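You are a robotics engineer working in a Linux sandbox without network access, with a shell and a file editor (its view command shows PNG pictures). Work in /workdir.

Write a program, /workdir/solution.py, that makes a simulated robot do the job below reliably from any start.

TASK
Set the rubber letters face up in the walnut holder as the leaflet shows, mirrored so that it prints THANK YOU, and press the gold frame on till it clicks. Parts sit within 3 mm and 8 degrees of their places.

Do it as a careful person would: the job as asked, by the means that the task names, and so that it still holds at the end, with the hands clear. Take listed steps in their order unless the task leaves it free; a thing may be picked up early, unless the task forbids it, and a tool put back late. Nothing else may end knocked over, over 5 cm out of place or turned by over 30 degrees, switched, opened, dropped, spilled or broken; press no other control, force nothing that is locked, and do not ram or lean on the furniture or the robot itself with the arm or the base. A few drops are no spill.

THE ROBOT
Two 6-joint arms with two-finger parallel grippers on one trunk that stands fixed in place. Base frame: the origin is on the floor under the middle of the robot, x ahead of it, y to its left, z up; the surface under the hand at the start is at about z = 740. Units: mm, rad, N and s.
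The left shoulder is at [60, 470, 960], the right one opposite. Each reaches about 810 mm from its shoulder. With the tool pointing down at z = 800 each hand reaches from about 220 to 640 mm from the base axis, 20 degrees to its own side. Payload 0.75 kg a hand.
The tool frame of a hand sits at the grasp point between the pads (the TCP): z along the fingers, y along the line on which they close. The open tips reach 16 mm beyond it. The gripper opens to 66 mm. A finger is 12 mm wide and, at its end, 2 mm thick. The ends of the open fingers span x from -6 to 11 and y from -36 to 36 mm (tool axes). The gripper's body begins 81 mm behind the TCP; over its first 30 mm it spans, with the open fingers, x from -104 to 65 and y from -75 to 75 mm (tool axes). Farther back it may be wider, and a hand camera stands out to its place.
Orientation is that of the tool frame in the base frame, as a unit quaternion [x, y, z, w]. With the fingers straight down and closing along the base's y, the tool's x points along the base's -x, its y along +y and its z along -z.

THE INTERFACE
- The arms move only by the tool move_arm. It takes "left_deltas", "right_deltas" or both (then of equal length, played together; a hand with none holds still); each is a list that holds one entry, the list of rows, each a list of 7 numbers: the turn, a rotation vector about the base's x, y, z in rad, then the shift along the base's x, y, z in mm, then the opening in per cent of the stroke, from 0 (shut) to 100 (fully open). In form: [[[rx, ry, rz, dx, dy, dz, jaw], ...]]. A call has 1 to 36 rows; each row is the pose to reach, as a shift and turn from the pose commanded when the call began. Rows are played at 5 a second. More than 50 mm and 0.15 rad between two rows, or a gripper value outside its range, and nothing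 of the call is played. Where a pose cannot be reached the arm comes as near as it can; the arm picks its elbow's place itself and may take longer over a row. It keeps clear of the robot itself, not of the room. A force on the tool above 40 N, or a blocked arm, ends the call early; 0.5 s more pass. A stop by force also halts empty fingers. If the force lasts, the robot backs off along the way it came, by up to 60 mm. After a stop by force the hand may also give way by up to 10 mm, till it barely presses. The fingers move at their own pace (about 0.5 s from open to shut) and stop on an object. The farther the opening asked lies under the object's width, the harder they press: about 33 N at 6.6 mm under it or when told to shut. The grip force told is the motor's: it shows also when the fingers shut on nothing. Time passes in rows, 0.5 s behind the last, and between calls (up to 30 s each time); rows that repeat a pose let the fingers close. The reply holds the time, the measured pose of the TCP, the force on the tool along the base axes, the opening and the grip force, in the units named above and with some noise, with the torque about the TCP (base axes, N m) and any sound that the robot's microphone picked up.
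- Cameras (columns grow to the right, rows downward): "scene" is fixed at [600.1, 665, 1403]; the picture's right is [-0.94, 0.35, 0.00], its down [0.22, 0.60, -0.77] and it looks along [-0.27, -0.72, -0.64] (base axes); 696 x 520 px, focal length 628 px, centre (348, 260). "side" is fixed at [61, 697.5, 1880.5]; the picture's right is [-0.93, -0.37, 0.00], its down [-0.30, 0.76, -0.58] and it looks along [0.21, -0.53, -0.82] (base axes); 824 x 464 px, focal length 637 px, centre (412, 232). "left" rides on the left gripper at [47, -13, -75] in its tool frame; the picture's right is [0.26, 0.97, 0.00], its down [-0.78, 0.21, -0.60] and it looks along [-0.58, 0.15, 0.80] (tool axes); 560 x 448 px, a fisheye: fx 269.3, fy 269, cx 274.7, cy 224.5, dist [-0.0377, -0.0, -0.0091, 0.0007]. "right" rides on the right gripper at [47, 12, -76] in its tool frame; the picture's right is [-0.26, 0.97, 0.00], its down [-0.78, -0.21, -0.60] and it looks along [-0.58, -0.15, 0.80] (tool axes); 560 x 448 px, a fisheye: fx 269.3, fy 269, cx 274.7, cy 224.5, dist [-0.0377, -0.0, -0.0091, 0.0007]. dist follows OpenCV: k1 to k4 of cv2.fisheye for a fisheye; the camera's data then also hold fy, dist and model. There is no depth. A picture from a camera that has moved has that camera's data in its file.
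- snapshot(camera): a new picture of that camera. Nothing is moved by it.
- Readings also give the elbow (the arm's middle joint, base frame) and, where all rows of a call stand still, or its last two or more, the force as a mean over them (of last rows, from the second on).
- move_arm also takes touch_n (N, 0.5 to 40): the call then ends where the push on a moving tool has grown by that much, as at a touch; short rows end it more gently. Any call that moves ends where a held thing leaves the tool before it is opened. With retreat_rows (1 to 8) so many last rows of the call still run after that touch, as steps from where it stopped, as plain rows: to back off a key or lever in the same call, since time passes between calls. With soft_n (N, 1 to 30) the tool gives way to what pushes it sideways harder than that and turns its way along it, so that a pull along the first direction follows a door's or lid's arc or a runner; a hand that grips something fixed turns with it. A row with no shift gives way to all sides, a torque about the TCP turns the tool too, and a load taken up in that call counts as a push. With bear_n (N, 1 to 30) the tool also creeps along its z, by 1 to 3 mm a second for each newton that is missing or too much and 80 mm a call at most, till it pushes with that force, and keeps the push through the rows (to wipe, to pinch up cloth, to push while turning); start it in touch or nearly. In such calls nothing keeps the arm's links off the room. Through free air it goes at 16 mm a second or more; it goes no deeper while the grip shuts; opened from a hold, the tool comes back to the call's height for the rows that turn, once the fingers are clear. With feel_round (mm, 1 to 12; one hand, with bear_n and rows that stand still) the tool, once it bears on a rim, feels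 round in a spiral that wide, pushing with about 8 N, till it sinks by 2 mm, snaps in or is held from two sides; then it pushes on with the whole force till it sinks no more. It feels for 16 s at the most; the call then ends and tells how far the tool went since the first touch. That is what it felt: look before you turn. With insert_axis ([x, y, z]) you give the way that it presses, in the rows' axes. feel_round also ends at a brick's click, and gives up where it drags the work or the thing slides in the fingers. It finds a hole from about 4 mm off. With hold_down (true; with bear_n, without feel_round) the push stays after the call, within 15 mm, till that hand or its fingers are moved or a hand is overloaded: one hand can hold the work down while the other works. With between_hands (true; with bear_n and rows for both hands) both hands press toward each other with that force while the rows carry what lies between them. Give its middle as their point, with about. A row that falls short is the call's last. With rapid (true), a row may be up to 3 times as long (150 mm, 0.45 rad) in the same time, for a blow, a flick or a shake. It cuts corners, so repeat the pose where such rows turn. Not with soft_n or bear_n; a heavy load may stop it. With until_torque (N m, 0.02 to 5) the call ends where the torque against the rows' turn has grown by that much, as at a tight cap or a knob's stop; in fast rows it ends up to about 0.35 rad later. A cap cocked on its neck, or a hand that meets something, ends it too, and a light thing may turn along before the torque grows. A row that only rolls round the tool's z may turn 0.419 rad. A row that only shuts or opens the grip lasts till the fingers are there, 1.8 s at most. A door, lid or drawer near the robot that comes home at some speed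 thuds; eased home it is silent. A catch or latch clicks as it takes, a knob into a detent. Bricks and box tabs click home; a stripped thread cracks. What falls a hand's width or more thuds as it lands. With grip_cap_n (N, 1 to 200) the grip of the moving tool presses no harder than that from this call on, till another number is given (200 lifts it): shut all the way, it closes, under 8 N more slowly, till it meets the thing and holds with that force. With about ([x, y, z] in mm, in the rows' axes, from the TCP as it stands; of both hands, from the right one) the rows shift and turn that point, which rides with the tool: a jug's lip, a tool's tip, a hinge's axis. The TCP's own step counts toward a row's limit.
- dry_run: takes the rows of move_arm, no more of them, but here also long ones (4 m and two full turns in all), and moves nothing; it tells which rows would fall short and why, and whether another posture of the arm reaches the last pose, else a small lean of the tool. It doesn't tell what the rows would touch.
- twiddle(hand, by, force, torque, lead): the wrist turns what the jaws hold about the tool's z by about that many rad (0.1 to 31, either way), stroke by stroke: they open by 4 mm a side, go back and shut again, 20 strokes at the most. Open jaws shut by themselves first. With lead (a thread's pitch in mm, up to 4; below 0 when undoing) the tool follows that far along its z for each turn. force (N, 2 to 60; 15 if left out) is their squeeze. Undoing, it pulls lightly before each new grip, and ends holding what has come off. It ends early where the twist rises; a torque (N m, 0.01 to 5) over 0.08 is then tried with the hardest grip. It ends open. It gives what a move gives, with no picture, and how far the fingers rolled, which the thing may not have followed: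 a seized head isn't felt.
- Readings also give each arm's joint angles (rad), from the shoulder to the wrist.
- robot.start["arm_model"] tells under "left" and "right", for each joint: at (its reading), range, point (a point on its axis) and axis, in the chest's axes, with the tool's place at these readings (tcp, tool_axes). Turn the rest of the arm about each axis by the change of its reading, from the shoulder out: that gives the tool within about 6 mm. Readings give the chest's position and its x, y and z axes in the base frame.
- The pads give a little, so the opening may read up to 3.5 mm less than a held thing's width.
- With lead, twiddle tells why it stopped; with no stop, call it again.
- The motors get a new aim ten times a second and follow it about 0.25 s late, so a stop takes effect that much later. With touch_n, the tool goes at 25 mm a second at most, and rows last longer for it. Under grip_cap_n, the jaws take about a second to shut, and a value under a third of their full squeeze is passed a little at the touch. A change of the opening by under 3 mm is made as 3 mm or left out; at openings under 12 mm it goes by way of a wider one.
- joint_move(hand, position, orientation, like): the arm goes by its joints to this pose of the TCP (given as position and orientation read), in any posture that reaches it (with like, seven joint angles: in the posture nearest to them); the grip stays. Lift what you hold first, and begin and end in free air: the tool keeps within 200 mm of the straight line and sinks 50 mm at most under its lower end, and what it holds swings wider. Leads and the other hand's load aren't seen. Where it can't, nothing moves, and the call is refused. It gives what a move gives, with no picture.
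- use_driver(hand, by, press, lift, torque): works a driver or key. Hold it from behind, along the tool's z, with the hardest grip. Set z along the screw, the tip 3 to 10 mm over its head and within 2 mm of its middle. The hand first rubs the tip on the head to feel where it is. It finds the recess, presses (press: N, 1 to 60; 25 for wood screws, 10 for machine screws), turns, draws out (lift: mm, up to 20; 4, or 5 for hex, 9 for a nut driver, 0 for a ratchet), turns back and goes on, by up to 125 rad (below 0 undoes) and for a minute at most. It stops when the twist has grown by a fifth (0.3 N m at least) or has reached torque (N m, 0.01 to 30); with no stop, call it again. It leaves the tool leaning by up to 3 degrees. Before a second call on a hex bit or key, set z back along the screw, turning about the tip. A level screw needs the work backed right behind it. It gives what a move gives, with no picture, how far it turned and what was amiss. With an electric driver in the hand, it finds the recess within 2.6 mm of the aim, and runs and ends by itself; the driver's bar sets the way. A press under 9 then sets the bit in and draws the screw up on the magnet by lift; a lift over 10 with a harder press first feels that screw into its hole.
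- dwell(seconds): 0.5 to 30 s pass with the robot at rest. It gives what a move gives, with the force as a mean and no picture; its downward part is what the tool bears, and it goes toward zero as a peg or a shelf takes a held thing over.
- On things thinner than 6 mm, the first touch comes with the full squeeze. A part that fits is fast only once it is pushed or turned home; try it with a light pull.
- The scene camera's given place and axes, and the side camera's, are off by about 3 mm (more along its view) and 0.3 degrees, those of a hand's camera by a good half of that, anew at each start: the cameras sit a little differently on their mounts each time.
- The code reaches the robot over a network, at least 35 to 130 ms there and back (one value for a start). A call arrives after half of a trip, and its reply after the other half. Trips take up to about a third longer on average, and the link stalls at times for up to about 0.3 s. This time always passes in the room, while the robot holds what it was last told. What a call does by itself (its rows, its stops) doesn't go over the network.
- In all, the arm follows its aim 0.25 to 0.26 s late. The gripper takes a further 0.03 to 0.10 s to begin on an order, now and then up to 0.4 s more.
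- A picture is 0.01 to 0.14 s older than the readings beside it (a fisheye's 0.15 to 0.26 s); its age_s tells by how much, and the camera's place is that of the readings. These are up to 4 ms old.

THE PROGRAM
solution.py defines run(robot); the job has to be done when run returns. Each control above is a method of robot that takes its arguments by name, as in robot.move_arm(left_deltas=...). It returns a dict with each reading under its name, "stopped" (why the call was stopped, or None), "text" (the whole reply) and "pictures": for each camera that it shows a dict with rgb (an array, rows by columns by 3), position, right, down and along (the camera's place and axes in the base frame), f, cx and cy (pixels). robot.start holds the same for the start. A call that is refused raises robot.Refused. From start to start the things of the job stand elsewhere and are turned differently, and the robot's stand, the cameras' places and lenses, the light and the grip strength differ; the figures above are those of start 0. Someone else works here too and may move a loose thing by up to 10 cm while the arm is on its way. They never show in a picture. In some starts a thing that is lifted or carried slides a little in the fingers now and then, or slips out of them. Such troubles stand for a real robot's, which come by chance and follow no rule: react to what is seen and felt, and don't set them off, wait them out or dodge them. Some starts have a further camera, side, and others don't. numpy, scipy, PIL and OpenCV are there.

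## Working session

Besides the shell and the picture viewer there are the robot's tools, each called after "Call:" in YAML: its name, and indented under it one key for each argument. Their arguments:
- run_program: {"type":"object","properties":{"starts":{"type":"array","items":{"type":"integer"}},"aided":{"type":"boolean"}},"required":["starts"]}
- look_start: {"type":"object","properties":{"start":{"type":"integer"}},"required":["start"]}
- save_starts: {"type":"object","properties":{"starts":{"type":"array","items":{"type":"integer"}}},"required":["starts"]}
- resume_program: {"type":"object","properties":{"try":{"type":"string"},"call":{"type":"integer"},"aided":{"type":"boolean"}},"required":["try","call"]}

Start 0 reads:
time: 0.0
left_position: [271.9, 101.6, 1075.5]
left_orientation: [0.001, 1.0, 0.006, -0.002]
left_force: [0.4, 0.0, -0.1]
left_wrist_torque: [0.0, -0.01, -0.05]
left_width: 65.9
left_grasp_force: 0.0
left_joint angles: [1.049, 0.244, 0.0, 1.199, -0.002, 1.712, 1.047]
left_elbow: [125.0, 357.1, 1237.0]
right_position: [330.6, -126.8, 1033.9]
right_orientation: [0.0, 1.0, -0.005, -0.003]
right_force: [0.2, -0.5, -0.4]
right_wrist_torque: [-0.04, 0.01, 0.04]
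right_width: 65.9
right_grasp_force: 0.1
right_joint angles: [0.902, 0.278, 0.0, 1.288, 0.0, 1.588, 0.902]
right_elbow: [145.8, -360.1, 1231.9]
chest position: [0.1, 0.1, 960.1]
chest axes: [[1.0, 0.0, 0.0], [0.0, 1.0, 0.0], [0.0, 0.0, 1.0]]
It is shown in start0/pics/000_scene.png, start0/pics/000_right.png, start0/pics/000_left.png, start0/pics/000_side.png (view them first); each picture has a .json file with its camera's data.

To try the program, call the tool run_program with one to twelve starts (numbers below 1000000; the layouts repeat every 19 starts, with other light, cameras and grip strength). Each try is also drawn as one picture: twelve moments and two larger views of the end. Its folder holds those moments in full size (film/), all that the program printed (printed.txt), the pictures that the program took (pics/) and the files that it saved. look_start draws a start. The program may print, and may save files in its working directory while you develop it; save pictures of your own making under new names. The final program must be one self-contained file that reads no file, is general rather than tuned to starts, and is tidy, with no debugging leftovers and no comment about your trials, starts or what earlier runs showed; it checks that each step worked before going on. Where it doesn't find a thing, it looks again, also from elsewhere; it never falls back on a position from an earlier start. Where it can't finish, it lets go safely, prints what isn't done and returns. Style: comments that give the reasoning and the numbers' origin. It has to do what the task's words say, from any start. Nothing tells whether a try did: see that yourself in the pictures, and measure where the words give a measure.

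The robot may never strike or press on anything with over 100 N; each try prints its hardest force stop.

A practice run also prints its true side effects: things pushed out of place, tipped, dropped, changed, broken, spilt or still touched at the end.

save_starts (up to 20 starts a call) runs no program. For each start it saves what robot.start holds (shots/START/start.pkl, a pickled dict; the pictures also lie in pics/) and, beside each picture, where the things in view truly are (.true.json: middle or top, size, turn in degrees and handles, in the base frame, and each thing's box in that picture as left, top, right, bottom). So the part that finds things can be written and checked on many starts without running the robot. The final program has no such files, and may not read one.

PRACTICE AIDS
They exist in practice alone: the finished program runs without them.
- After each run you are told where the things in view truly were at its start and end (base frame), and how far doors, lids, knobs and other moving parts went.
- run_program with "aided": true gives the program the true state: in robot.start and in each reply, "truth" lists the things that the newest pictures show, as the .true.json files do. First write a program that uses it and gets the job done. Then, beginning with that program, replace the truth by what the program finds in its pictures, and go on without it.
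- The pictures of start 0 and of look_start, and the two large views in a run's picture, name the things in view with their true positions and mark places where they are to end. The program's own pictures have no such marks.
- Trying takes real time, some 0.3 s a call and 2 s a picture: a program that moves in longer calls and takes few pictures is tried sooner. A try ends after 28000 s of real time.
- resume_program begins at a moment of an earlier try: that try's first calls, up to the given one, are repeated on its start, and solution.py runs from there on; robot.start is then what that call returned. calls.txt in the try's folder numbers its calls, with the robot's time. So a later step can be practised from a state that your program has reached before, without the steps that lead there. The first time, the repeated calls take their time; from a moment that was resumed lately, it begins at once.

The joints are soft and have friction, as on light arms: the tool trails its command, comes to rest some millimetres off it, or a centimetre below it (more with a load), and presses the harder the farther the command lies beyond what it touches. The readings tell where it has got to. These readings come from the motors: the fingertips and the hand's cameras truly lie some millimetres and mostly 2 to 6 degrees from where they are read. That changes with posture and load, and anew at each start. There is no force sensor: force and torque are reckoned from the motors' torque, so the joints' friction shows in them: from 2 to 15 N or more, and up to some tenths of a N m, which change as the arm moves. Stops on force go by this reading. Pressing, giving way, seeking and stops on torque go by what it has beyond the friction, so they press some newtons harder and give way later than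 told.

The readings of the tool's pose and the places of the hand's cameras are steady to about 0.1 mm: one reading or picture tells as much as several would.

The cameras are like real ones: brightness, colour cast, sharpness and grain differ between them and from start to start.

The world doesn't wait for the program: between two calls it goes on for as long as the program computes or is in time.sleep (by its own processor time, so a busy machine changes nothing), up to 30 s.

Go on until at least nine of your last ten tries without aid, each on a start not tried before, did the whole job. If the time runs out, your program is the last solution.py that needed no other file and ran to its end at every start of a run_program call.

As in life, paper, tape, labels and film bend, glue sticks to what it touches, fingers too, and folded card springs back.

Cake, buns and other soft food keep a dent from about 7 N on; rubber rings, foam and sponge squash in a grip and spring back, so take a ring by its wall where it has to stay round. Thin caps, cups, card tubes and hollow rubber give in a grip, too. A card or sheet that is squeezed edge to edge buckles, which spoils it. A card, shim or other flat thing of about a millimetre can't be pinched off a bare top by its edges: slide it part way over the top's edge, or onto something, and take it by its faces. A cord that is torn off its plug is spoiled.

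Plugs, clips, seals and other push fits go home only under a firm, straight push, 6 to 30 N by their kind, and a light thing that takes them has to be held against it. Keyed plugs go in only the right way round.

```bash
cd /workdir; ls -laR . | head -60; cat start0/pics/*.json; nproc; free -g; python3 -c "import cv2, scipy, numpy; print(cv2.__version__, scipy.__version__, numpy.__version__)"; pip list 2>/dev/null
```

```text
.:
total 16
drwxr-xr-x  4 agent agent 4096 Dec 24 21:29 .
drwxr-xr-x 22 root  root  4096 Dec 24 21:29 ..
drwxr-xr-x  2 agent agent 4096 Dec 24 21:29 pics
drwxr-xr-x  3 agent agent 4096 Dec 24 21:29 start0

./pics:
total 8
drwxr-xr-x 2 agent agent 4096 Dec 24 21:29 .
drwxr-xr-x 4 agent agent 4096 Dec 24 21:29 ..

./start0:
total 12
drwxr-xr-x 3 agent agent 4096 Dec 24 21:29 .
drwxr-xr-x 4 agent agent 4096 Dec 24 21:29 ..
drwxr-xr-x 2 agent agent 4096 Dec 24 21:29 pics

./start0/pics:
total 1800
drwxr-xr-x 2 agent agent   4096 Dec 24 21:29 .
drwxr-xr-x 3 agent agent   4096 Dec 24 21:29 ..
-rw-r--r-- 1 agent agent    270 Jan  1  1970 000_left.json
-rw-r--r-- 1 agent agent 313875 Jan  1  1970 000_left.png
-rw-r--r-- 1 agent agent    273 Jan  1  1970 000_right.json
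-rw-r--r-- 1 agent agent 319183 Jan  1  1970 000_right.png
-rw-r--r-- 1 agent agent    195 Jan  1  1970 000_scene.json
-rw-r--r-- 1 agent agent 578399 Jan  1  1970 000_scene.png
-rw-r--r-- 1 agent agent    194 Jan  1  1970 000_side.json
-rw-r--r-- 1 agent agent 599142 Jan  1  1970 000_side.png
{"position": [224.9, 88.7, 1151.4], "right": [-0.2556, 0.9667, 0.0105], "down": [0.7785, 0.1993, 0.5952], "along": [0.5732, 0.1603, -0.8036], "f": 269.3, "cx": 274.7, "cy": 224.5, "fy": 269.0, "dist": [-0.0377, -0.0, -0.0091, 0.0007], "model": "fisheye", "age_s": 0.226}{"position": [284.2, -114.1, 1109.3], "right": [0.2547, 0.967, -0.0138], "down": [0.7806, -0.1972, 0.5932], "along": [0.5708, -0.1618, -0.8049], "f": 269.3, "cx": 274.7, "cy": 224.5, "fy": 269.0, "dist": [-0.0377, -0.0, -0.0091, 0.0007], "model": "fisheye", "age_s": 0.208}{"position": [600.1, 665.0, 1403.0], "right": [-0.9382, 0.346, 0.0], "down": [0.2219, 0.6019, -0.7671], "along": [-0.2654, -0.7198, -0.6415], "f": 628.1, "cx": 348.0, "cy": 260.0, "age_s": 0.039}{"position": [61.0, 697.5, 1880.5], "right": [-0.9285, -0.3713, 0.0], "down": [-0.3035, 0.759, -0.576], "along": [0.2139, -0.5348, -0.8174], "f": 637.4, "cx": 412.0, "cy": 232.0, "age_s": 0.025}2
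               total        used        free      shared  buff/cache   available
Mem:               3           0           3           0           0           3
Swap:              0           0           0
4.12.0 1.16.1 2.3.5
```

View /workdir/start0/pics/000_scene.png

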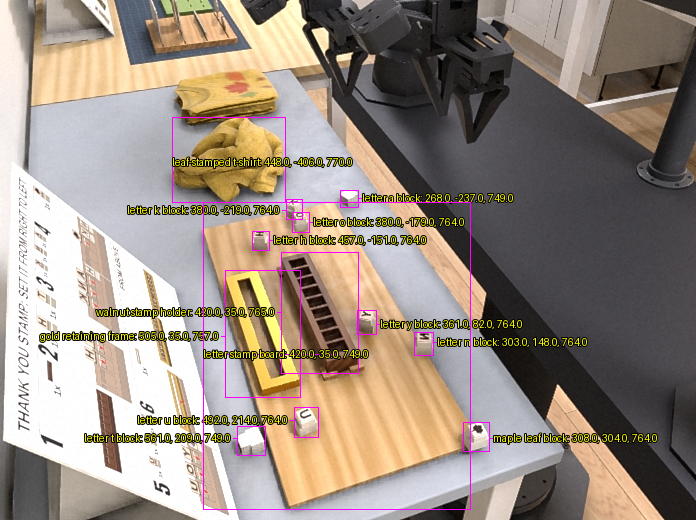

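View /workdir/start0/pics/000_right.png

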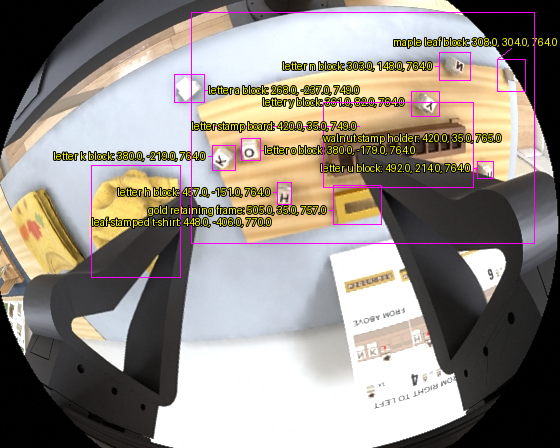

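View /workdir/start0/pics/000_left.png

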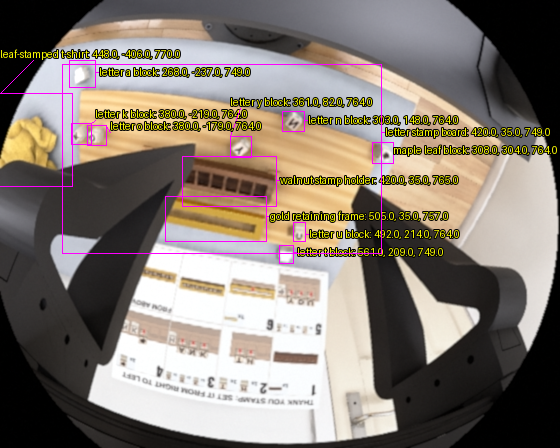

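View /workdir/start0/pics/000_side.png

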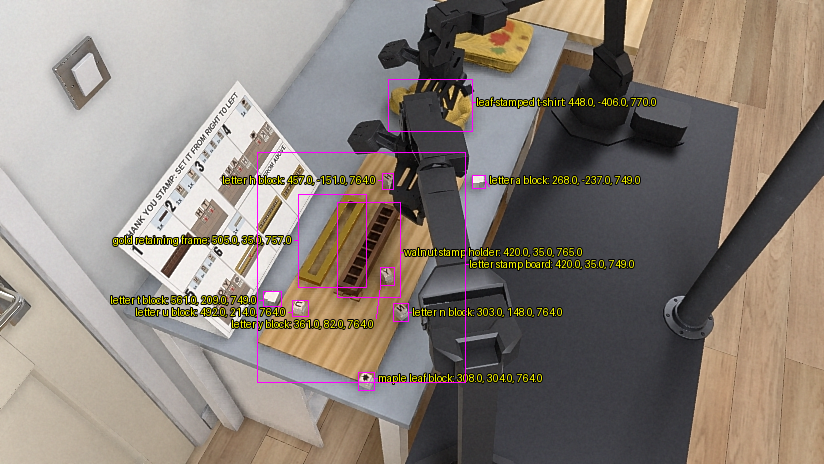

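Call:
save_starts:
  starts: [0,1,2,3,4,5,6,7,8,9,10,11,12,13,14,15,16,17,18]

```text
shots/0: start.pkl, pics/000_scene.true.json, pics/000_right.true.json, pics/000_left.true.json, pics/000_side.true.json
shots/1: start.pkl, pics/000_scene.true.json, pics/000_right.true.json, pics/000_left.true.json, pics/000_side.true.json
shots/2: start.pkl, pics/000_scene.true.json, pics/000_right.true.json, pics/000_left.true.json, pics/000_side.true.json
shots/3: start.pkl, pics/000_scene.true.json, pics/000_right.true.json, pics/000_left.true.json, pics/000_side.true.json
shots/4: start.pkl, pics/000_scene.true.json, pics/000_right.true.json, pics/000_left.true.json, pics/000_side.true.json
shots/5: start.pkl, pics/000_scene.true.json, pics/000_right.true.json, pics/000_left.true.json, pics/000_side.true.json
shots/6: start.pkl, pics/000_scene.true.json, pics/000_right.true.json, pics/000_left.true.json, pics/000_side.true.json
shots/7: start.pkl, pics/000_scene.true.json, pics/000_right.true.json, pics/000_left.true.json, pics/000_side.true.json
shots/8: start.pkl, pics/000_scene.true.json, pics/000_right.true.json, pics/000_left.true.json, pics/000_side.true.json
shots/9: start.pkl, pics/000_scene.true.json, pics/000_right.true.json, pics/000_left.true.json, pics/000_side.true.json
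shots/10: start.pkl, pics/000_scene.true.json, pics/000_right.true.json, pics/000_left.true.json, pics/000_side.true.json
shots/11: start.pkl, pics/000_scene.true.json, pics/000_right.true.json, pics/000_left.true.json, pics/000_side.true.json
shots/12: start.pkl, pics/000_scene.true.json, pics/000_right.true.json, pics/000_left.true.json, pics/000_side.true.json
shots/13: start.pkl, pics/000_scene.true.json, pics/000_right.true.json, pics/000_left.true.json, pics/000_side.true.json
shots/14: start.pkl, pics/000_scene.true.json, pics/000_right.true.json, pics/000_left.true.json, pics/000_side.true.json
shots/15: start.pkl, pics/000_scene.true.json, pics/000_right.true.json, pics/000_left.true.json, pics/000_side.true.json
shots/16: start.pkl, pics/000_scene.true.json, pics/000_right.true.json, pics/000_left.true.json, pics/000_side.true.json
shots/17: start.pkl, pics/000_scene.true.json, pics/000_right.true.json, pics/000_left.true.json, pics/000_side.true.json
shots/18: start.pkl, pics/000_scene.true.json, pics/000_right.true.json, pics/000_left.true.json, pics/000_side.true.json
```

```bash
cd /workdir; ls shots/0 shots/0/pics; cat shots/0/pics/000_scene.true.json; echo; python3 -c "
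import pickle
s=pickle.load(open('shots/0/start.pkl','rb'))
for k,v in s.items():
    if k=='pictures':
        for c,p in v.items(): print(c,{a:(b if a!='rgb' else b.shape) for a,b in p.items()})
    else: print(k,':',v)
"
```

```text
shots/0:
pics
start.pkl

shots/0/pics:
000_left.json
000_left.png
000_left.true.json
000_right.json
000_right.png
000_right.true.json
000_scene.json
000_scene.png
000_scene.true.json
000_side.json
000_side.png
000_side.true.json
{"time_s": 0.0, "things": [{"name": "letter t block", "centre": [561.0, 209.0, 749.0], "size": [18.0, 24.0, 28.0], "yaw": -174.0, "tilt": 90, "foot_top_z": [740.0, 758.0], "box": [237, 426, 265, 455]}, {"name": "letter h block", "centre": [457.0, -151.0, 764.0], "size": [18.0, 24.0, 28.0], "yaw": -112.0, "tilt": 0, "foot_top_z": [750.0, 778.0], "box": [252, 231, 269, 250]}, {"name": "letter a block", "centre": [268.0, -237.0, 749.0], "size": [18.0, 24.0, 28.0], "yaw": -151.0, "tilt": 90, "foot_top_z": [740.0, 758.0], "box": [340, 190, 358, 207]}, {"name": "letter n block", "centre": [303.0, 148.0, 764.0], "size": [18.0, 24.0, 28.0], "yaw": -114.0, "tilt": 0, "foot_top_z": [750.0, 778.0], "box": [414, 332, 433, 355]}, {"name": "letter k block", "centre": [380.0, -219.0, 764.0], "size": [18.0, 24.0, 28.0], "yaw": -53.0, "tilt": 0, "foot_top_z": [750.0, 778.0], "box": [286, 199, 302, 219]}, {"name": "maple leaf block", "centre": [308.0, 304.0, 764.0], "size": [18.0, 24.0, 28.0], "yaw": 88.0, "tilt": 0, "foot_top_z": [750.0, 778.0], "box": [463, 422, 489, 451]}, {"name": "letter y block", "centre": [361.0, 82.0, 764.0], "size": [18.0, 24.0, 28.0], "yaw": -126.0, "tilt": 0, "foot_top_z": [750.0, 778.0], "box": [357, 310, 376, 334]}, {"name": "letter o block", "centre": [380.0, -179.0, 764.0], "size": [18.0, 24.0, 28.0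], "yaw": 87.0, "tilt": 0, "foot_top_z": [750.0, 778.0], "box": [292, 212, 309, 232]}, {"name": "letter u block", "centre": [492.0, 214.0, 764.0], "size": [18.0, 24.0, 28.0], "yaw": 97.0, "tilt": 0, "foot_top_z": [750.0, 778.0], "box": [294, 407, 318, 437]}, {"name": "gold retaining frame", "centre": [505.0, 35.0, 757.0], "size": [230.0, 50.0, 14.0], "yaw": -90.0, "tilt": 0, "foot_top_z": [750.0, 764.0], "box": [225, 270, 300, 397]}, {"name": "walnut stamp holder", "centre": [420.0, 35.0, 765.0], "size": [224.0, 44.0, 30.0], "yaw": -90.0, "tilt": 0, "foot_top_z": [750.0, 780.0], "box": [281, 252, 358, 373]}, {"name": "letter stamp board", "centre": [420.0, 35.0, 749.0], "size": [540.0, 240.0, 18.0], "yaw": -90.0, "tilt": 0, "foot_top_z": [740.0, 758.0], "box": [203, 202, 470, 509]}, {"name": "leaf-stamped t-shirt", "centre": [448.0, -406.0, 770.0], "corners": [[346.0, -408.0, 788.0], [445.0, -504.0, 756.0], [563.0, -433.0, 742.0], [481.0, -308.0, 745.0]], "top_z": 834.0, "own_corners": [[467.0, -358.0, 742.0], [462.0, -423.0, 741.0], [465.0, -490.0, 741.0], [409.0, -344.0, 741.0]], "lies_open": 0.21, "neck": [437.0, -459.0, 767.0], "box": [172, 117, 285, 202]}]}
stopped : None
text : time: 0.0
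left_position: [271.9, 101.6, 1075.5]
left_orientation: [0.001, 1.0, 0.006, -0.002]
left_force: [0.4, 0.0, -0.1]
left_wrist_torque: [0.0, -0.01, -0.05]
left_width: 65.9
left_grasp_force: 0.0
left_joint angles: [1.049, 0.244, 0.0, 1.199, -0.002, 1.712, 1.047]
left_elbow: [125.0, 357.1, 1237.0]
right_position: [330.6, -126.8, 1033.9]
right_orientation: [0.0, 1.0, -0.005, -0.003]
right_force: [0.2, -0.5, -0.4]
right_wrist_torque: [-0.04, 0.01, 0.04]
right_width: 65.9
right_grasp_force: 0.1
right_joint angles: [0.902, 0.278, 0.0, 1.288, 0.0, 1.588, 0.902]
right_elbow: [145.8, -360.1, 1231.9]
chest position: [0.1, 0.1, 960.1]
chest axes: [[1.0, 0.0, 0.0], [0.0, 1.0, 0.0], [0.0, 0.0, 1.0]]
time : 0.0
left_position : [271.9, 101.6, 1075.5]
left_orientation : [0.001, 1.0, 0.006, -0.002]
left_force : [0.4, 0.0, -0.1]
left_wrist_torque : [0.0, -0.01, -0.05]
left_width : 65.9
left_grasp_force : 0.0
left_joint angles : [1.049, 0.244, 0.0, 1.199, -0.002, 1.712, 1.047]
left_elbow : [125.0, 357.1, 1237.0]
right_position : [330.6, -126.8, 1033.9]
right_orientation : [0.0, 1.0, -0.005, -0.003]
right_force : [0.2, -0.5, -0.4]
right_wrist_torque : [-0.04, 0.01, 0.04]
right_width : 65.9
right_grasp_force : 0.1
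right_joint angles : [0.902, 0.278, 0.0, 1.288, 0.0, 1.588, 0.902]
right_elbow : [145.8, -360.1, 1231.9]
chest position : [0.1, 0.1, 960.1]
chest axes : [[1.0, 0.0, 0.0], [0.0, 1.0, 0.0], [0.0, 0.0, 1.0]]
scene {'position': array([ 600.1,  665. , 1403. ]), 'right': array([-0.9382,  0.346 ,  0.    ]), 'down': array([ 0.2219,  0.6019, -0.7671]), 'along': array([-0.2654, -0.7198, -0.6415]), 'f': 628.1, 'cx': 348.0, 'cy': 260.0, 'age_s': 0.039, 'rgb': (520, 696, 3)}
right {'position': array([ 284.2, -114.1, 1109.3]), 'right': array([ 0.2547,  0.967 , -0.0138]), 'down': array([ 0.7806, -0.1972,  0.5932]), 'along': array([ 0.5708, -0.1618, -0.8049]), 'f': 269.3, 'cx': 274.7, 'cy': 224.5, 'fy': 269.0, 'dist': array([-0.0377, -0.    , -0.0091,  0.0007]), 'model': 'fisheye', 'age_s': 0.208, 'rgb': (448, 560, 3)}
left {'position': array([ 224.9,   88.7, 1151.4]), 'right': array([-0.2556,  0.9667,  0.0105]), 'down': array([0.7785, 0.1993, 0.5952]), 'along': array([ 0.5732,  0.1603, -0.8036]), 'f': 269.3, 'cx': 274.7, 'cy': 224.5, 'fy': 269.0, 'dist': array([-0.0377, -0.    , -0.0091,  0.0007]), 'model': 'fisheye', 'age_s': 0.226, 'rgb': (448, 560, 3)}
side {'position': array([  61. ,  697.5, 1880.5]), 'right': array([-0.9285, -0.3713,  0.    ]), 'down': array([-0.3035,  0.759 , -0.576 ]), 'along': array([ 0.2139, -0.5348, -0.8174]), 'f': 637.4, 'cx': 412.0, 'cy': 232.0, 'age_s': 0.025, 'rgb': (464, 824, 3)}
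arm_model : {'left': {'at': [1.04947, 0.24365, 0.0, 1.19869, -0.00157, 1.71217, 1.04755], 'range': [[-3.05433, 3.05433], [-1.81514, 1.22173], [0.0, 0.0], [0.03491, 3.10669], [-3.05433, 3.05433], [-1.8326, 2.19911], [-3.05433, 3.05433]], 'point': [[60.0, 470.0, -48.0], [60.0, 470.0, 0.0], [60.0, 470.0, 0.0], [124.8, 357.1, 276.8], [223.6, 185.1, 302.4], [273.0, 99.1, 315.2], [272.5, 100.3, 210.5]], 'axis': [[0.0, 0.0, -1.0], [0.8672, 0.498, 0.0], [0.0, 0.0, 0.0], [0.8672, 0.498, 0.0], [-0.4939, 0.86, -0.1281], [0.8671, 0.4982, 0.0015], [0.0051, -0.0119, 0.9999]], 'slides': [False, False, False, False, False, False, False], 'tcp': [272.1, 101.5, 115.5], 'tool_axes': [[-1.0, 0.0009, 0.0043], [0.001, 0.9999, 0.0119], [-0.0043, 0.0119, -0.9999]]}, 'right': {'at': [0.90321, 0.27751, 0.0, 1.28875, -0.00017, 1.58808, 0.90181], 'range': [[-3.05433, 3.05433], [-1.81514, 1.22173], [0.0, 0.0], [0.03491, 3.10669], [-3.05433, 3.05433], [-1.8326, 2.19911], [-3.05433, 3.05433]], 'point': [[60.0, -470.0, -48.1], [60.0, -470.0, 0.0], [60.0, -470.0, 0.0], [146.3, -360.5, 272.2], [270.2, -203.4, 273.1], [332.1, -124.9, 273.5], [331.3, -125.9, 168.8]], 'axis': [[0.0, 0.0, 1.0], [-0.7853, 0.6191, 0.0], [0.0, 0.0, 0.0], [-0.7853, 0.6191, 0.0], [0.6191, 0.7853, 0.0045], [-0.7853, 0.6191, -0.0001], [-0.0078, -0.0101, -0.9999]], 'slides': [False, False, False, False, False, False, False], 'tcp': [330.6, -126.9, 73.8], 'tool_axes': [[-1.0, -0.0005, 0.007], [-0.0006, 0.9999, -0.0101], [-0.007, -0.0101, -0.9999]]}}
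```

```bash
cd /workdir; python3 -c "
import json,pickle
for i in range(19):
    T={}
    for c in ['scene','left','right','side']:
        try:
            for t in json.load(open(f'shots/{i}/pics/000_{c}.true.json'))['things']: T[t['name']]=t
        except Exception as e: print(e)
    s=pickle.load(open(f'shots/{i}/start.pkl','rb'))
    print('==',i, s['left_position'], s['right_position'], s['chest position'], [k for k in ['scene','side','left','right'] if k in s], s['scene']['position'], s['scene']['rgb'].shape, s['scene']['f'])
    for n,t in T.items():
        print('   ',n,t['centre'],t.get('size'),t.get('yaw'),t.get('tilt'),t.get('foot_top_z'))
"
```

```text
Traceback (most recent call last):
  File "<string>", line 10, in <module>
    print('==',i, s['left_position'], s['right_position'], s['chest position'], [k for k in ['scene','side','left','right'] if k in s], s['scene']['position'], s['scene']['rgb'].shape, s['scene']['f'])
                                                                                                                                        ~^^^^^^^^^
KeyError: 'scene'
```

```bash
cd /workdir; python3 -c "
import pickle,cv2,numpy as np
ims=[]
for i in range(19):
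    s=pickle.load(open(f'shots/{i}/start.pkl','rb'))
    im=s['scene']['rgb'][:,:,::-1]
    im=cv2.resize(im,(640,480)); cv2.putText(im,str(i),(10,30),0,1,(0,0,255),2); ims.append(im)
ims.append(ims[0]*0)
for k in range(0,20,6):
    g=ims[k:k+6]
    while len(g)<6: g.append(ims[0]*0)
    cv2.imwrite(f'/tmp/sc{k}.png',np.vstack([np.hstack(g[:3]),np.hstack(g[3:])]))
s=pickle.load(open('shots/0/start.pkl','rb'))
im=s['left']['rgb'][::-1,::-1,::-1]
cv2.imwrite('/tmp/l0.png',cv2.resize(im,None,fx=3,fy=3,interpolation=cv2.INTER_CUBIC))
"
```

```text
Traceback (most recent call last):
  File "<string>", line 6, in <module>
    im=s['scene']['rgb'][:,:,::-1]
       ~^^^^^^^^^
KeyError: 'scene'
```

```bash
cd /workdir; python3 -c "
import json,pickle
for i in range(19):
    T={}
    for c in ['scene','left','right','side']:
        try:
            for t in json.load(open(f'shots/{i}/pics/000_{c}.true.json'))['things']: T[t['name']]=t
        except Exception as e: print(e)
    s=pickle.load(open(f'shots/{i}/start.pkl','rb')); P=s['pictures']
    print('==',i, s['left_position'], s['right_position'], s['chest position'], list(P), P['scene']['position'], P['scene']['rgb'].shape, P['scene']['f'],P['left']['f'],P['left']['rgb'].shape)
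    for n,t in T.items():
        print('   ',n,t['centre'],t.get('size') if 'block' not in n else '',t.get('yaw'),t.get('tilt'),t.get('foot_top_z'))
"
```

```text
== 0 [271.9, 101.6, 1075.5] [330.6, -126.8, 1033.9] [0.1, 0.1, 960.1] ['scene', 'right', 'left', 'side'] [ 600.1  665.  1403. ] (520, 696, 3) 628.1 269.3 (448, 560, 3)
    letter t block [561.0, 209.0, 749.0]  -174.0 90 [740.0, 758.0]
    letter h block [457.0, -151.0, 764.0]  -112.0 0 [750.0, 778.0]
    letter a block [268.0, -237.0, 749.0]  -151.0 90 [740.0, 758.0]
    letter n block [303.0, 148.0, 764.0]  -114.0 0 [750.0, 778.0]
    letter k block [380.0, -219.0, 764.0]  -53.0 0 [750.0, 778.0]
    maple leaf block [308.0, 304.0, 764.0]  88.0 0 [750.0, 778.0]
    letter y block [361.0, 82.0, 764.0]  -126.0 0 [750.0, 778.0]
    letter o block [380.0, -179.0, 764.0]  87.0 0 [750.0, 778.0]
    letter u block [492.0, 214.0, 764.0]  97.0 0 [750.0, 778.0]
    gold retaining frame [505.0, 35.0, 757.0] [230.0, 50.0, 14.0] -90.0 0 [750.0, 764.0]
    walnut stamp holder [420.0, 35.0, 765.0] [224.0, 44.0, 30.0] -90.0 0 [750.0, 780.0]
    letter stamp board [420.0, 35.0, 749.0] [540.0, 240.0, 18.0] -90.0 0 [740.0, 758.0]
    leaf-stamped t-shirt [448.0, -406.0, 770.0] None None None None
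== 1 [391.4, 147.1, 968.4] [349.7, -229.8, 1071.0] [-0.1, -0.1, 960.0] ['scene', 'right', 'left', 'side'] [ 144.5 -789.1 1360.9] (520, 696, 3) 714.3 269.3 (448, 560, 3)
    letter t block [270.0, 161.0, 749.0]  48.0 90 [740.0, 758.0]
    letter h block [526.0, -220.0, 764.0]  146.0 0 [750.0, 778.0]
    letter a block [362.0, -334.0, 764.0]  -99.0 0 [750.0, 778.0]
    letter n block [371.0, -76.0, 764.0]  154.0 0 [750.0, 778.0]
    letter k block [515.0, -321.0, 764.0]  84.0 0 [750.0, 778.0]
    maple leaf block [301.0, -19.0, 764.0]  56.0 0 [750.0, 778.0]
    letter y block [397.0, 100.0, 764.0]  75.0 0 [750.0, 778.0]
    letter o block [373.0, -232.0, 764.0]  -117.0 0 [750.0, 778.0]
    letter u block [566.0, 162.0, 749.0]  63.0 90 [740.0, 758.0]
    gold retaining frame [505.0, -65.0, 757.0] [230.0, 50.0, 14.0] -90.0 0 [750.0, 764.0]
    walnut stamp holder [420.0, -65.0, 765.0] [224.0, 44.0, 30.0] -90.0 0 [750.0, 780.0]
    letter stamp board [420.0, -65.0, 749.0] [540.0, 240.0, 18.0] -90.0 0 [740.0, 758.0]
    leaflet [688.0, -103.0, 873.0] [420.0, 193.0, 265.0] -91.0 0 [740.0, 1005.0]
    leaf-stamped t-shirt [448.0, -506.0, 770.0] None None None None
== 2 [340.1, 96.7, 990.4] [347.9, -232.0, 1074.7] [-0.1, 0.0, 960.1] ['scene', 'right', 'left', 'side'] [-134.1  399.1 1395.2] (520, 696, 3) 702.9 269.3 (448, 560, 3)
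    letter t block [287.0, 121.0, 759.0]  120.0 28 [739.0, 779.0]
    letter h block [467.0, -343.0, 764.0]  -114.0 0 [750.0, 778.0]
    letter a block [427.0, -363.0, 764.0]  26.0 0 [750.0, 778.0]
    letter n block [478.0, 25.0, 764.0]  91.0 0 [750.0, 778.0]
    letter k block [452.0, -285.0, 764.0]  -154.0 0 [750.0, 778.0]
    maple leaf block [328.0, -206.0, 764.0]  50.0 0 [750.0, 778.0]
    letter y block [401.0, 64.0, 764.0]  75.0 0 [750.0, 778.0]
    letter o block [278.0, -277.0, 749.0]  110.0 90 [740.0, 758.0]
    letter u block [357.0, 112.0, 764.0]  70.0 0 [750.0, 778.0]
    gold retaining frame [505.0, -115.0, 757.0] [230.0, 50.0, 14.0] -90.0 0 [750.0, 764.0]
    walnut stamp holder [420.0, -115.0, 765.0] [224.0, 44.0, 30.0] -90.0 0 [750.0, 780.0]
    letter stamp board [420.0, -115.0, 749.0] [540.0, 240.0, 18.0] -90.0 0 [740.0, 758.0]
    leaflet [669.0, -90.0, 873.0] [420.0, 193.0, 265.0] -93.0 0 [740.0, 1005.0]
== 3 [368.0, 293.1, 1068.0] [350.7, -48.0, 1009.3] [-0.0, -0.0, 959.9] ['scene', 'right', 'left', 'side'] [ 543.5 -575.1 1478.4] (520, 696, 3) 563.4 269.3 (448, 560, 3)
    letter t block [520.0, 286.0, 764.0]  140.0 0 [750.0, 778.0]
    letter h block [480.0, -273.0, 752.0]  166.0 90 [740.0, 764.0]
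    letter a block [318.0, -119.0, 764.0]  55.0 0 [750.0, 778.0]
    letter n block [301.0, -1.0, 764.0]  -123.0 0 [750.0, 778.0]
    letter k block [432.0, -145.0, 764.0]  -9.0 0 [750.0, 778.0]
    maple leaf block [278.0, 238.0, 749.0]  -30.0 90 [740.0, 758.0]
    letter y block [337.0, 158.0, 764.0]  -94.0 0 [750.0, 778.0]
    letter o block [414.0, -214.0, 764.0]  136.0 0 [750.0, 778.0]
    letter u block [345.0, 230.0, 764.0]  122.0 0 [750.0, 778.0]
    gold retaining frame [505.0, 35.0, 757.0] [230.0, 50.0, 14.0] -90.0 0 [750.0, 764.0]
    walnut stamp holder [420.0, 35.0, 765.0] [224.0, 44.0, 30.0] -90.0 0 [750.0, 780.0]
    letter stamp board [420.0, 35.0, 749.0] [540.0, 240.0, 18.0] -90.0 0 [740.0, 758.0]
    leaflet [684.0, -1.0, 873.0] [420.0, 193.0, 265.0] -93.0 0 [740.0, 1005.0]
    leaf-stamped t-shirt [448.0, -406.0, 770.0] None None None None
== 4 [332.6, 122.2, 1012.1] [361.3, -211.0, 1034.6] [0.1, -0.2, 959.8] ['scene', 'right', 'left', 'side'] [ 589.  -431.6 1600.2] (520, 696, 3) 539.8 269.3 (448, 560, 3)
    letter t block [307.0, 117.0, 764.0]  6.0 0 [750.0, 778.0]
    letter h block [302.0, -304.0, 764.0]  -46.0 0 [750.0, 778.0]
    letter a block [427.0, -232.0, 764.0]  -34.0 0 [750.0, 778.0]
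    letter n block [309.0, 232.0, 749.0]  -50.0 90 [740.0, 758.0]
    letter k block [398.0, -319.0, 764.0]  110.0 0 [750.0, 778.0]
    maple leaf block [490.0, 94.0, 764.0]  -30.0 0 [750.0, 778.0]
    letter y block [400.0, 98.0, 764.0]  -103.0 0 [750.0, 778.0]
    letter o block [327.0, -199.0, 764.0]  -54.0 0 [750.0, 778.0]
    letter u block [401.0, 202.0, 764.0]  152.0 0 [750.0, 778.0]
    gold retaining frame [505.0, -65.0, 757.0] [230.0, 50.0, 14.0] -90.0 0 [750.0, 764.0]
    walnut stamp holder [420.0, -65.0, 765.0] [224.0, 44.0, 30.0] -90.0 0 [750.0, 780.0]
    letter stamp board [420.0, -65.0, 749.0] [540.0, 240.0, 18.0] -90.0 0 [740.0, 758.0]
    leaflet [662.0, -134.0, 873.0] [420.0, 193.0, 265.0] -92.0 0 [740.0, 1005.0]
    leaf-stamped t-shirt [448.0, -506.0, 770.0] None None None None
== 5 [342.9, 88.8, 1001.9] [407.3, -238.7, 1014.3] [0.1, 0.1, 960.0] ['scene', 'right', 'left', 'side'] [ 637.   364.1 1532.6] (520, 696, 3) 551.8 269.3 (448, 560, 3)
    letter t block [536.0, 131.0, 764.0]  33.0 0 [750.0, 778.0]
    letter h block [413.0, -329.0, 764.0]  -169.0 0 [750.0, 778.0]
    letter a block [358.0, -370.0, 764.0]  -43.0 0 [750.0, 778.0]
    letter n block [479.0, 9.0, 764.0]  139.0 0 [750.0, 778.0]
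    letter k block [472.0, -380.0, 764.0]  82.0 0 [750.0, 778.0]
    maple leaf block [440.0, 79.0, 764.0]  52.0 0 [750.0, 778.0]
    letter y block [430.0, 34.0, 764.0]  -88.0 0 [750.0, 778.0]
    letter o block [303.0, -253.0, 764.0]  -17.0 0 [750.0, 778.0]
    letter u block [261.0, 153.0, 752.0]  -65.0 90 [740.0, 764.0]
    gold retaining frame [508.0, -149.0, 757.0] [230.0, 50.0, 14.0] 96.0 0 [750.0, 764.0]
    walnut stamp holder [420.0, -115.0, 765.0] [224.0, 44.0, 30.0] -90.0 0 [750.0, 780.0]
    letter stamp board [420.0, -115.0, 749.0] [540.0, 240.0, 18.0] -90.0 0 [740.0, 758.0]
    leaflet [684.0, -124.0, 873.0] [420.0, 193.0, 265.0] -87.0 0 [740.0, 1005.0]
    leaf-stamped t-shirt [448.0, -556.0, 770.0] None None None None
== 6 [364.3, 206.0, 1039.8] [344.9, -77.6, 968.0] [-0.1, 0.0, 960.0] ['scene', 'right', 'left', 'side'] [ 305.9 -674.9 1397.8] (520, 696, 3) 588.5 269.3 (448, 560, 3)
    letter t block [502.0, 301.0, 764.0]  166.0 0 [750.0, 778.0]
    letter h block [314.0, -188.0, 764.0]  -113.0 0 [750.0, 778.0]
    letter a block [469.0, -134.0, 764.0]  158.0 0 [750.0, 778.0]
    letter n block [346.0, 8.0, 764.0]  74.0 0 [750.0, 778.0]
    letter k block [318.0, -281.0, 754.0]  180.0 180 [740.0, 768.0]
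    maple leaf block [326.0, 298.0, 764.0]  61.0 0 [750.0, 778.0]
    letter y block [351.0, 81.0, 764.0]  -18.0 0 [750.0, 778.0]
    letter o block [415.0, -232.0, 764.0]  -136.0 0 [750.0, 778.0]
    letter u block [530.0, 257.0, 764.0]  7.0 0 [750.0, 778.0]
    gold retaining frame [505.0, 35.0, 757.0] [230.0, 50.0, 14.0] -90.0 0 [750.0, 764.0]
    walnut stamp holder [420.0, 35.0, 765.0] [224.0, 44.0, 30.0] -90.0 0 [750.0, 780.0]
    letter stamp board [420.0, 35.0, 749.0] [540.0, 240.0, 18.0] -90.0 0 [740.0, 758.0]
    leaflet [685.0, -26.0, 873.0] [420.0, 193.0, 265.0] -92.0 0 [740.0, 1005.0]
    leaf-stamped t-shirt [448.0, -406.0, 770.0] None None None None
== 7 [357.6, 216.9, 1068.8] [397.6, -129.2, 967.3] [0.1, -0.1, 960.0] ['scene', 'right', 'left', 'side'] [ 651.3  590.6 1424.5] (520, 696, 3) 607.0 269.3 (448, 560, 3)
    letter t block [486.0, 266.0, 764.0]  25.0 0 [750.0, 778.0]
    letter h block [470.0, -142.0, 764.0]  -21.0 0 [750.0, 778.0]
    letter a block [449.0, -271.0, 749.0]  -149.0 90 [740.0, 758.0]
    letter n block [332.0, 287.0, 764.0]  103.0 0 [750.0, 778.0]
    letter k block [287.0, -221.0, 764.0]  132.0 0 [750.0, 778.0]
    maple leaf block [269.0, 302.0, 764.0]  -54.0 0 [750.0, 778.0]
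    letter y block [291.0, 149.0, 764.0]  -179.0 0 [750.0, 778.0]
    letter o block [348.0, -170.0, 764.0]  -154.0 0 [750.0, 778.0]
    letter u block [407.0, 257.0, 764.0]  144.0 0 [750.0, 778.0]
    gold retaining frame [455.0, 35.0, 757.0] [230.0, 50.0, 14.0] -90.0 0 [750.0, 764.0]
    walnut stamp holder [370.0, 35.0, 765.0] [224.0, 44.0, 30.0] -90.0 0 [750.0, 780.0]
    leaflet [623.0, -37.0, 873.0] [420.0, 193.0, 265.0] -84.0 0 [740.0, 1005.0]
    letter stamp board [370.0, 35.0, 749.0] [540.0, 240.0, 18.0] -90.0 0 [740.0, 758.0]
    leaf-stamped t-shirt [398.0, -406.0, 770.0] None None None None
== 8 [352.1, 31.8, 992.6] [430.1, -335.9, 1017.8] [0.0, -0.0, 960.1] ['scene', 'right', 'left', 'side'] [ 651.6  433.8 1503.7] (520, 696, 3) 561.7 269.3 (448, 560, 3)
    letter t block [365.0, -94.0, 764.0]  -171.0 0 [750.0, 778.0]
    letter h block [581.0, -267.0, 764.0]  -24.0 0 [750.0, 778.0]
    letter a block [411.0, -232.0, 764.0]  92.0 0 [750.0, 778.0]
    letter n block [364.0, -162.0, 764.0]  -148.0 0 [750.0, 778.0]
    letter k block [410.0, -414.0, 749.0]  27.0 90 [740.0, 758.0]
    maple leaf block [472.0, 192.0, 752.0]  -153.0 107 [736.0, 768.0]
    letter y block [438.0, 74.0, 764.0]  116.0 0 [750.0, 778.0]
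    letter o block [472.0, -342.0, 764.0]  156.0 0 [750.0, 778.0]
    letter u block [420.0, 127.0, 764.0]  27.0 0 [750.0, 778.0]
    gold retaining frame [555.0, -115.0, 757.0] [230.0, 50.0, 14.0] -90.0 0 [750.0, 764.0]
    walnut stamp holder [470.0, -115.0, 765.0] [224.0, 44.0, 30.0] -90.0 0 [750.0, 780.0]
    letter stamp board [470.0, -115.0, 749.0] [540.0, 240.0, 18.0] -90.0 0 [740.0, 758.0]
    leaf-stamped t-shirt [498.0, -556.0, 770.0] None None None None
    leaflet [719.0, -218.0, 873.0] [420.0, 193.0, 265.0] -90.0 0 [740.0, 1005.0]
== 9 [396.3, 132.5, 968.4] [309.8, -171.8, 1072.7] [-0.0, -0.1, 959.8] ['scene', 'right', 'left', 'side'] [-124.   490.9 1459.4] (520, 696, 3) 714.3 269.3 (448, 560, 3)
    letter t block [460.0, 126.0, 764.0]  38.0 0 [750.0, 778.0]
    letter h block [428.0, -274.0, 764.0]  -78.0 0 [750.0, 778.0]
    letter a block [306.0, -271.0, 764.0]  -105.0 0 [750.0, 778.0]
    letter n block [385.0, 233.0, 752.0]  -13.0 90 [740.0, 764.0]
    letter k block [327.0, -202.0, 764.0]  149.0 0 [750.0, 778.0]
    maple leaf block [348.0, -123.0, 764.0]  23.0 0 [750.0, 778.0]
    letter y block [337.0, -33.0, 764.0]  65.0 0 [750.0, 778.0]
    letter o block [526.0, -269.0, 764.0]  -84.0 0 [750.0, 778.0]
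    letter u block [321.0, 113.0, 764.0]  -126.0 0 [750.0, 778.0]
    gold retaining frame [505.0, -65.0, 757.0] [230.0, 50.0, 14.0] -90.0 0 [750.0, 764.0]
    walnut stamp holder [420.0, -65.0, 765.0] [224.0, 44.0, 30.0] -90.0 0 [750.0, 780.0]
    letter stamp board [420.0, -65.0, 749.0] [540.0, 240.0, 18.0] -90.0 0 [740.0, 758.0]
    leaflet [686.0, -141.0, 873.0] [420.0, 193.0, 265.0] -84.0 0 [740.0, 1005.0]
== 10 [262.4, 124.5, 1084.1] [331.6, -124.9, 1022.8] [-0.0, 0.0, 959.9] ['scene', 'right', 'left', 'side'] [-197.5  419.8 1338.4] (520, 696, 3) 714.3 269.3 (448, 560, 3)
    letter t block [318.0, 209.0, 764.0]  -78.0 0 [750.0, 778.0]
    letter h block [493.0, -303.0, 749.0]  -125.0 90 [740.0, 758.0]
    letter a block [405.0, -190.0, 764.0]  -75.0 0 [750.0, 778.0]
    letter n block [371.0, 182.0, 764.0]  -131.0 0 [750.0, 778.0]
    letter k block [348.0, -143.0, 764.0]  15.0 0 [750.0, 778.0]
    maple leaf block [435.0, 176.0, 764.0]  102.0 0 [750.0, 778.0]
    letter y block [373.0, 130.0, 764.0]  33.0 0 [750.0, 778.0]
    letter o block [303.0, -267.0, 764.0]  31.0 0 [750.0, 778.0]
    letter u block [277.0, 176.0, 749.0]  -6.0 90 [740.0, 758.0]
    gold retaining frame [505.0, -15.0, 757.0] [230.0, 50.0, 14.0] -90.0 0 [750.0, 764.0]
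    walnut stamp holder [420.0, -15.0, 765.0] [224.0, 44.0, 30.0] -90.0 0 [750.0, 780.0]
    letter stamp board [420.0, -15.0, 749.0] [540.0, 240.0, 18.0] -90.0 0 [740.0, 758.0]
    leaflet [690.0, 0.0, 873.0] [420.0, 193.0, 265.0] -87.0 0 [740.0, 1005.0]
    leaf-stamped t-shirt [448.0, -456.0, 770.0] None None None None
== 11 [359.9, 213.8, 1054.4] [349.0, -57.4, 967.3] [-0.1, 0.0, 960.0] ['scene', 'right', 'left', 'side'] [ 357.5  637.6 1494.2] (520, 696, 3) 668.7 269.3 (448, 560, 3)
    letter t block [279.0, 173.0, 764.0]  30.0 0 [750.0, 778.0]
    letter h block [471.0, -272.0, 749.0]  26.0 90 [740.0, 758.0]
    letter a block [459.0, -121.0, 764.0]  34.0 0 [750.0, 778.0]
    letter n block [276.0, 277.0, 764.0]  138.0 0 [750.0, 778.0]
    letter k block [278.0, -162.0, 764.0]  56.0 0 [750.0, 778.0]
    maple leaf block [292.0, 15.0, 764.0]  153.0 0 [750.0, 778.0]
    letter y block [363.0, 205.0, 764.0]  -175.0 0 [750.0, 778.0]
    letter o block [309.0, -89.0, 764.0]  1.0 0 [750.0, 778.0]
    letter u block [506.0, 292.0, 754.0]  -58.0 0 [740.0, 768.0]
    gold retaining frame [455.0, 35.0, 757.0] [230.0, 50.0, 14.0] -90.0 0 [750.0, 764.0]
    walnut stamp holder [370.0, 35.0, 765.0] [224.0, 44.0, 30.0] -90.0 0 [750.0, 780.0]
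    letter stamp board [370.0, 35.0, 749.0] [540.0, 240.0, 18.0] -90.0 0 [740.0, 758.0]
    leaflet [644.0, -51.0, 873.0] [420.0, 193.0, 265.0] -93.0 0 [740.0, 1005.0]
    leaf-stamped t-shirt [398.0, -406.0, 770.0] None None None None
== 12 [280.4, 76.1, 1088.1] [369.3, -196.4, 1039.3] [-0.0, 0.1, 959.9] ['scene', 'right', 'left', 'side'] [ 225.8 -723.  1418.1] (520, 696, 3) 680.5 269.3 (448, 560, 3)
    letter t block [535.0, 139.0, 764.0]  72.0 0 [750.0, 778.0]
    letter h block [404.0, -310.0, 764.0]  95.0 0 [750.0, 778.0]
    letter a block [400.0, -259.0, 764.0]  83.0 0 [750.0, 778.0]
    letter n block [330.0, -55.0, 764.0]  -55.0 0 [750.0, 778.0]
    letter k block [306.0, -223.0, 764.0]  -130.0 0 [750.0, 778.0]
    maple leaf block [308.0, 105.0, 764.0]  176.0 0 [750.0, 778.0]
    letter y block [424.0, 74.0, 764.0]  -147.0 0 [750.0, 778.0]
    letter o block [453.0, -252.0, 764.0]  -58.0 0 [750.0, 778.0]
    letter u block [308.0, 187.0, 764.0]  61.0 0 [750.0, 778.0]
    gold retaining frame [505.0, -65.0, 757.0] [230.0, 50.0, 14.0] -90.0 0 [750.0, 764.0]
    walnut stamp holder [420.0, -65.0, 765.0] [224.0, 44.0, 30.0] -90.0 0 [750.0, 780.0]
    letter stamp board [420.0, -65.0, 749.0] [540.0, 240.0, 18.0] -90.0 0 [740.0, 758.0]
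    leaflet [660.0, -137.0, 873.0] [420.0, 193.0, 265.0] -88.0 0 [740.0, 1005.0]
    leaf-stamped t-shirt [448.0, -506.0, 770.0] None None None None
== 13 [325.5, 139.9, 1010.1] [331.5, -123.6, 990.1] [-0.1, -0.0, 960.1] ['scene', 'right', 'left', 'side'] [ 497.2 -678.6 1366.4] (520, 696, 3) 669.7 269.3 (448, 560, 3)
    letter t block [267.0, 127.0, 752.0]  -93.0 90 [740.0, 764.0]
    letter h block [351.0, -144.0, 764.0]  -54.0 0 [750.0, 778.0]
    letter a block [533.0, -234.0, 764.0]  -153.0 0 [750.0, 778.0]
    letter n block [512.0, 173.0, 764.0]  -52.0 0 [750.0, 778.0]
    letter k block [445.0, -248.0, 764.0]  -3.0 0 [750.0, 778.0]
    maple leaf block [441.0, 186.0, 764.0]  122.0 0 [750.0, 778.0]
    letter y block [338.0, 68.0, 764.0]  -155.0 0 [750.0, 778.0]
    letter o block [422.0, -159.0, 764.0]  45.0 0 [750.0, 778.0]
    letter u block [439.0, 249.0, 764.0]  116.0 0 [750.0, 778.0]
    gold retaining frame [505.0, -15.0, 757.0] [230.0, 50.0, 14.0] -90.0 0 [750.0, 764.0]
    walnut stamp holder [420.0, -15.0, 765.0] [224.0, 44.0, 30.0] -90.0 0 [750.0, 780.0]
    letter stamp board [420.0, -15.0, 749.0] [540.0, 240.0, 18.0] -90.0 0 [740.0, 758.0]
    leaflet [671.0, 26.0, 873.0] [420.0, 193.0, 265.0] -93.0 0 [740.0, 1005.0]
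    leaf-stamped t-shirt [448.0, -456.0, 770.0] None None None None
== 14 [308.9, 174.5, 1091.2] [334.7, -116.1, 1020.0] [-0.3, 0.0, 960.0] ['scene', 'right', 'left', 'side'] [ 201.  -605.9 1481. ] (520, 696, 3) 585.1 269.3 (448, 560, 3)
    letter t block [556.0, 263.0, 749.0]  27.0 90 [740.0, 758.0]
    letter h block [368.0, -203.0, 764.0]  88.0 0 [750.0, 778.0]
    letter a block [515.0, -179.0, 764.0]  70.0 0 [750.0, 778.0]
    letter n block [552.0, 308.0, 754.0]  -156.0 0 [740.0, 768.0]
    letter k block [302.0, -259.0, 749.0]  -125.0 90 [740.0, 758.0]
    maple leaf block [316.0, 301.0, 764.0]  -141.0 0 [750.0, 778.0]
    letter y block [357.0, 157.0, 764.0]  10.0 0 [750.0, 778.0]
    letter o block [413.0, -202.0, 764.0]  66.0 0 [750.0, 778.0]
    letter u block [304.0, 157.0, 764.0]  7.0 0 [750.0, 778.0]
    gold retaining frame [505.0, 35.0, 757.0] [230.0, 50.0, 14.0] -90.0 0 [750.0, 764.0]
    walnut stamp holder [420.0, 35.0, 765.0] [224.0, 44.0, 30.0] -90.0 0 [750.0, 780.0]
    letter stamp board [420.0, 35.0, 749.0] [540.0, 240.0, 18.0] -90.0 0 [740.0, 758.0]
    leaf-stamped t-shirt [448.0, -406.0, 770.0] None None None None
    leaflet [697.0, 34.0, 873.0] [420.0, 193.0, 265.0] -89.0 0 [740.0, 1005.0]
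== 15 [380.8, 173.3, 995.7] [344.0, -81.5, 967.7] [-0.1, 0.0, 960.0] ['scene', 'right', 'left', 'side'] [ 632.9  862.8 1636.9] (520, 696, 3) 714.3 269.3 (448, 560, 3)
    letter t block [392.0, 234.0, 764.0]  169.0 0 [750.0, 778.0]
    letter h block [360.0, -94.0, 764.0]  -74.0 0 [750.0, 778.0]
    letter a block [509.0, -228.0, 764.0]  96.0 0 [750.0, 778.0]
    letter n block [312.0, 132.0, 764.0]  -161.0 0 [750.0, 778.0]
    letter k block [518.0, -110.0, 764.0]  82.0 0 [750.0, 778.0]
    maple leaf block [316.0, -34.0, 764.0]  -164.0 0 [750.0, 778.0]
    letter y block [363.0, 182.0, 764.0]  -44.0 0 [750.0, 778.0]
    letter o block [401.0, -133.0, 764.0]  -128.0 0 [750.0, 778.0]
    letter u block [313.0, 172.0, 764.0]  -76.0 0 [750.0, 778.0]
    gold retaining frame [505.0, 35.0, 757.0] [230.0, 50.0, 14.0] -90.0 0 [750.0, 764.0]
    walnut stamp holder [420.0, 35.0, 765.0] [224.0, 44.0, 30.0] -90.0 0 [750.0, 780.0]
    letter stamp board [420.0, 35.0, 749.0] [540.0, 240.0, 18.0] -90.0 0 [740.0, 758.0]
    leaflet [701.0, -49.0, 873.0] [420.0, 193.0, 265.0] -93.0 0 [740.0, 1005.0]
    leaf-stamped t-shirt [448.0, -406.0, 770.0] None None None None
== 16 [370.2, 194.5, 999.7] [261.3, -126.2, 1089.6] [-0.0, -0.0, 960.1] ['scene', 'right', 'left', 'side'] [ 712.   612.2 1414.4] (520, 696, 3) 606.5 269.3 (448, 560, 3)
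    letter t block [439.0, 287.0, 749.0]  87.0 90 [740.0, 758.0]
    letter h block [552.0, -314.0, 749.0]  128.0 90 [740.0, 758.0]
    letter a block [324.0, -137.0, 749.0]  113.0 90 [740.0, 758.0]
    letter n block [366.0, 116.0, 764.0]  57.0 0 [750.0, 778.0]
    letter k block [579.0, -155.0, 764.0]  -129.0 0 [750.0, 778.0]
    maple leaf block [512.0, 193.0, 764.0]  54.0 0 [750.0, 778.0]
    letter y block [410.0, -24.0, 764.0]  89.0 0 [750.0, 778.0]
    letter o block [389.0, -173.0, 764.0]  -165.0 0 [750.0, 778.0]
    letter u block [353.0, 73.0, 764.0]  -4.0 0 [750.0, 778.0]
    gold retaining frame [560.0, 14.0, 757.0] [230.0, 50.0, 14.0] 84.0 0 [750.0, 764.0]
    walnut stamp holder [470.0, -15.0, 765.0] [224.0, 44.0, 30.0] -90.0 0 [750.0, 780.0]
    letter stamp board [470.0, -15.0, 749.0] [540.0, 240.0, 18.0] -90.0 0 [740.0, 758.0]
    leaflet [717.0, 60.0, 873.0] [420.0, 193.0, 265.0] -92.0 0 [740.0, 1005.0]
== 17 [321.6, 149.5, 1049.5] [327.6, -133.8, 1004.6] [-0.1, -0.1, 959.9] ['scene', 'right', 'left', 'side'] [ 208.4 -675.4 1444.7] (520, 696, 3) 679.4 269.3 (448, 560, 3)
    letter t block [352.0, 248.0, 764.0]  31.0 0 [750.0, 778.0]
    letter h block [517.0, -158.0, 764.0]  -105.0 0 [750.0, 778.0]
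    letter a block [553.0, -298.0, 759.0]  32.0 28 [739.0, 779.0]
    letter n block [326.0, 82.0, 749.0]  -174.0 90 [740.0, 758.0]
    letter k block [579.0, -250.0, 764.0]  -99.0 0 [750.0, 778.0]
    maple leaf block [588.0, 222.0, 764.0]  141.0 0 [750.0, 778.0]
    letter y block [387.0, 170.0, 764.0]  110.0 0 [750.0, 778.0]
    letter o block [371.0, -151.0, 764.0]  -39.0 0 [750.0, 778.0]
    letter u block [539.0, 193.0, 764.0]  85.0 0 [750.0, 778.0]
    gold retaining frame [555.0, -15.0, 757.0] [230.0, 50.0, 14.0] -90.0 0 [750.0, 764.0]
    walnut stamp holder [470.0, -15.0, 765.0] [224.0, 44.0, 30.0] -90.0 0 [750.0, 780.0]
    letter stamp board [470.0, -15.0, 749.0] [540.0, 240.0, 18.0] -90.0 0 [740.0, 758.0]
    leaf-stamped t-shirt [498.0, -456.0, 770.0] None None None None
== 18 [342.4, 91.9, 968.9] [396.0, -297.4, 1048.6] [0.0, -0.2, 960.0] ['scene', 'right', 'left', 'side'] [ 444.8  430.5 1560.5] (520, 696, 3) 650.3 269.3 (448, 560, 3)
    letter t block [372.0, 80.0, 764.0]  81.0 0 [750.0, 778.0]
    letter h block [356.0, -233.0, 764.0]  155.0 0 [750.0, 778.0]
    letter a block [316.0, -316.0, 749.0]  146.0 90 [740.0, 758.0]
    letter n block [469.0, 90.0, 764.0]  -174.0 0 [750.0, 778.0]
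    letter k block [575.0, -339.0, 764.0]  42.0 0 [750.0, 778.0]
    maple leaf block [581.0, 106.0, 764.0]  3.0 0 [750.0, 778.0]
    letter y block [448.0, 38.0, 764.0]  85.0 0 [750.0, 778.0]
    letter o block [454.0, -317.0, 764.0]  146.0 0 [750.0, 778.0]
    letter u block [384.0, 132.0, 764.0]  -141.0 0 [750.0, 778.0]
    gold retaining frame [555.0, -115.0, 757.0] [230.0, 50.0, 14.0] -90.0 0 [750.0, 764.0]
    walnut stamp holder [470.0, -115.0, 765.0] [224.0, 44.0, 30.0] -90.0 0 [750.0, 780.0]
    letter stamp board [470.0, -115.0, 749.0] [540.0, 240.0, 18.0] -90.0 0 [740.0, 758.0]
    leaf-stamped t-shirt [498.0, -556.0, 770.0] None None None None
    leaflet [735.0, -171.0, 873.0] [420.0, 193.0, 265.0] -82.0 0 [740.0, 1005.0]
```

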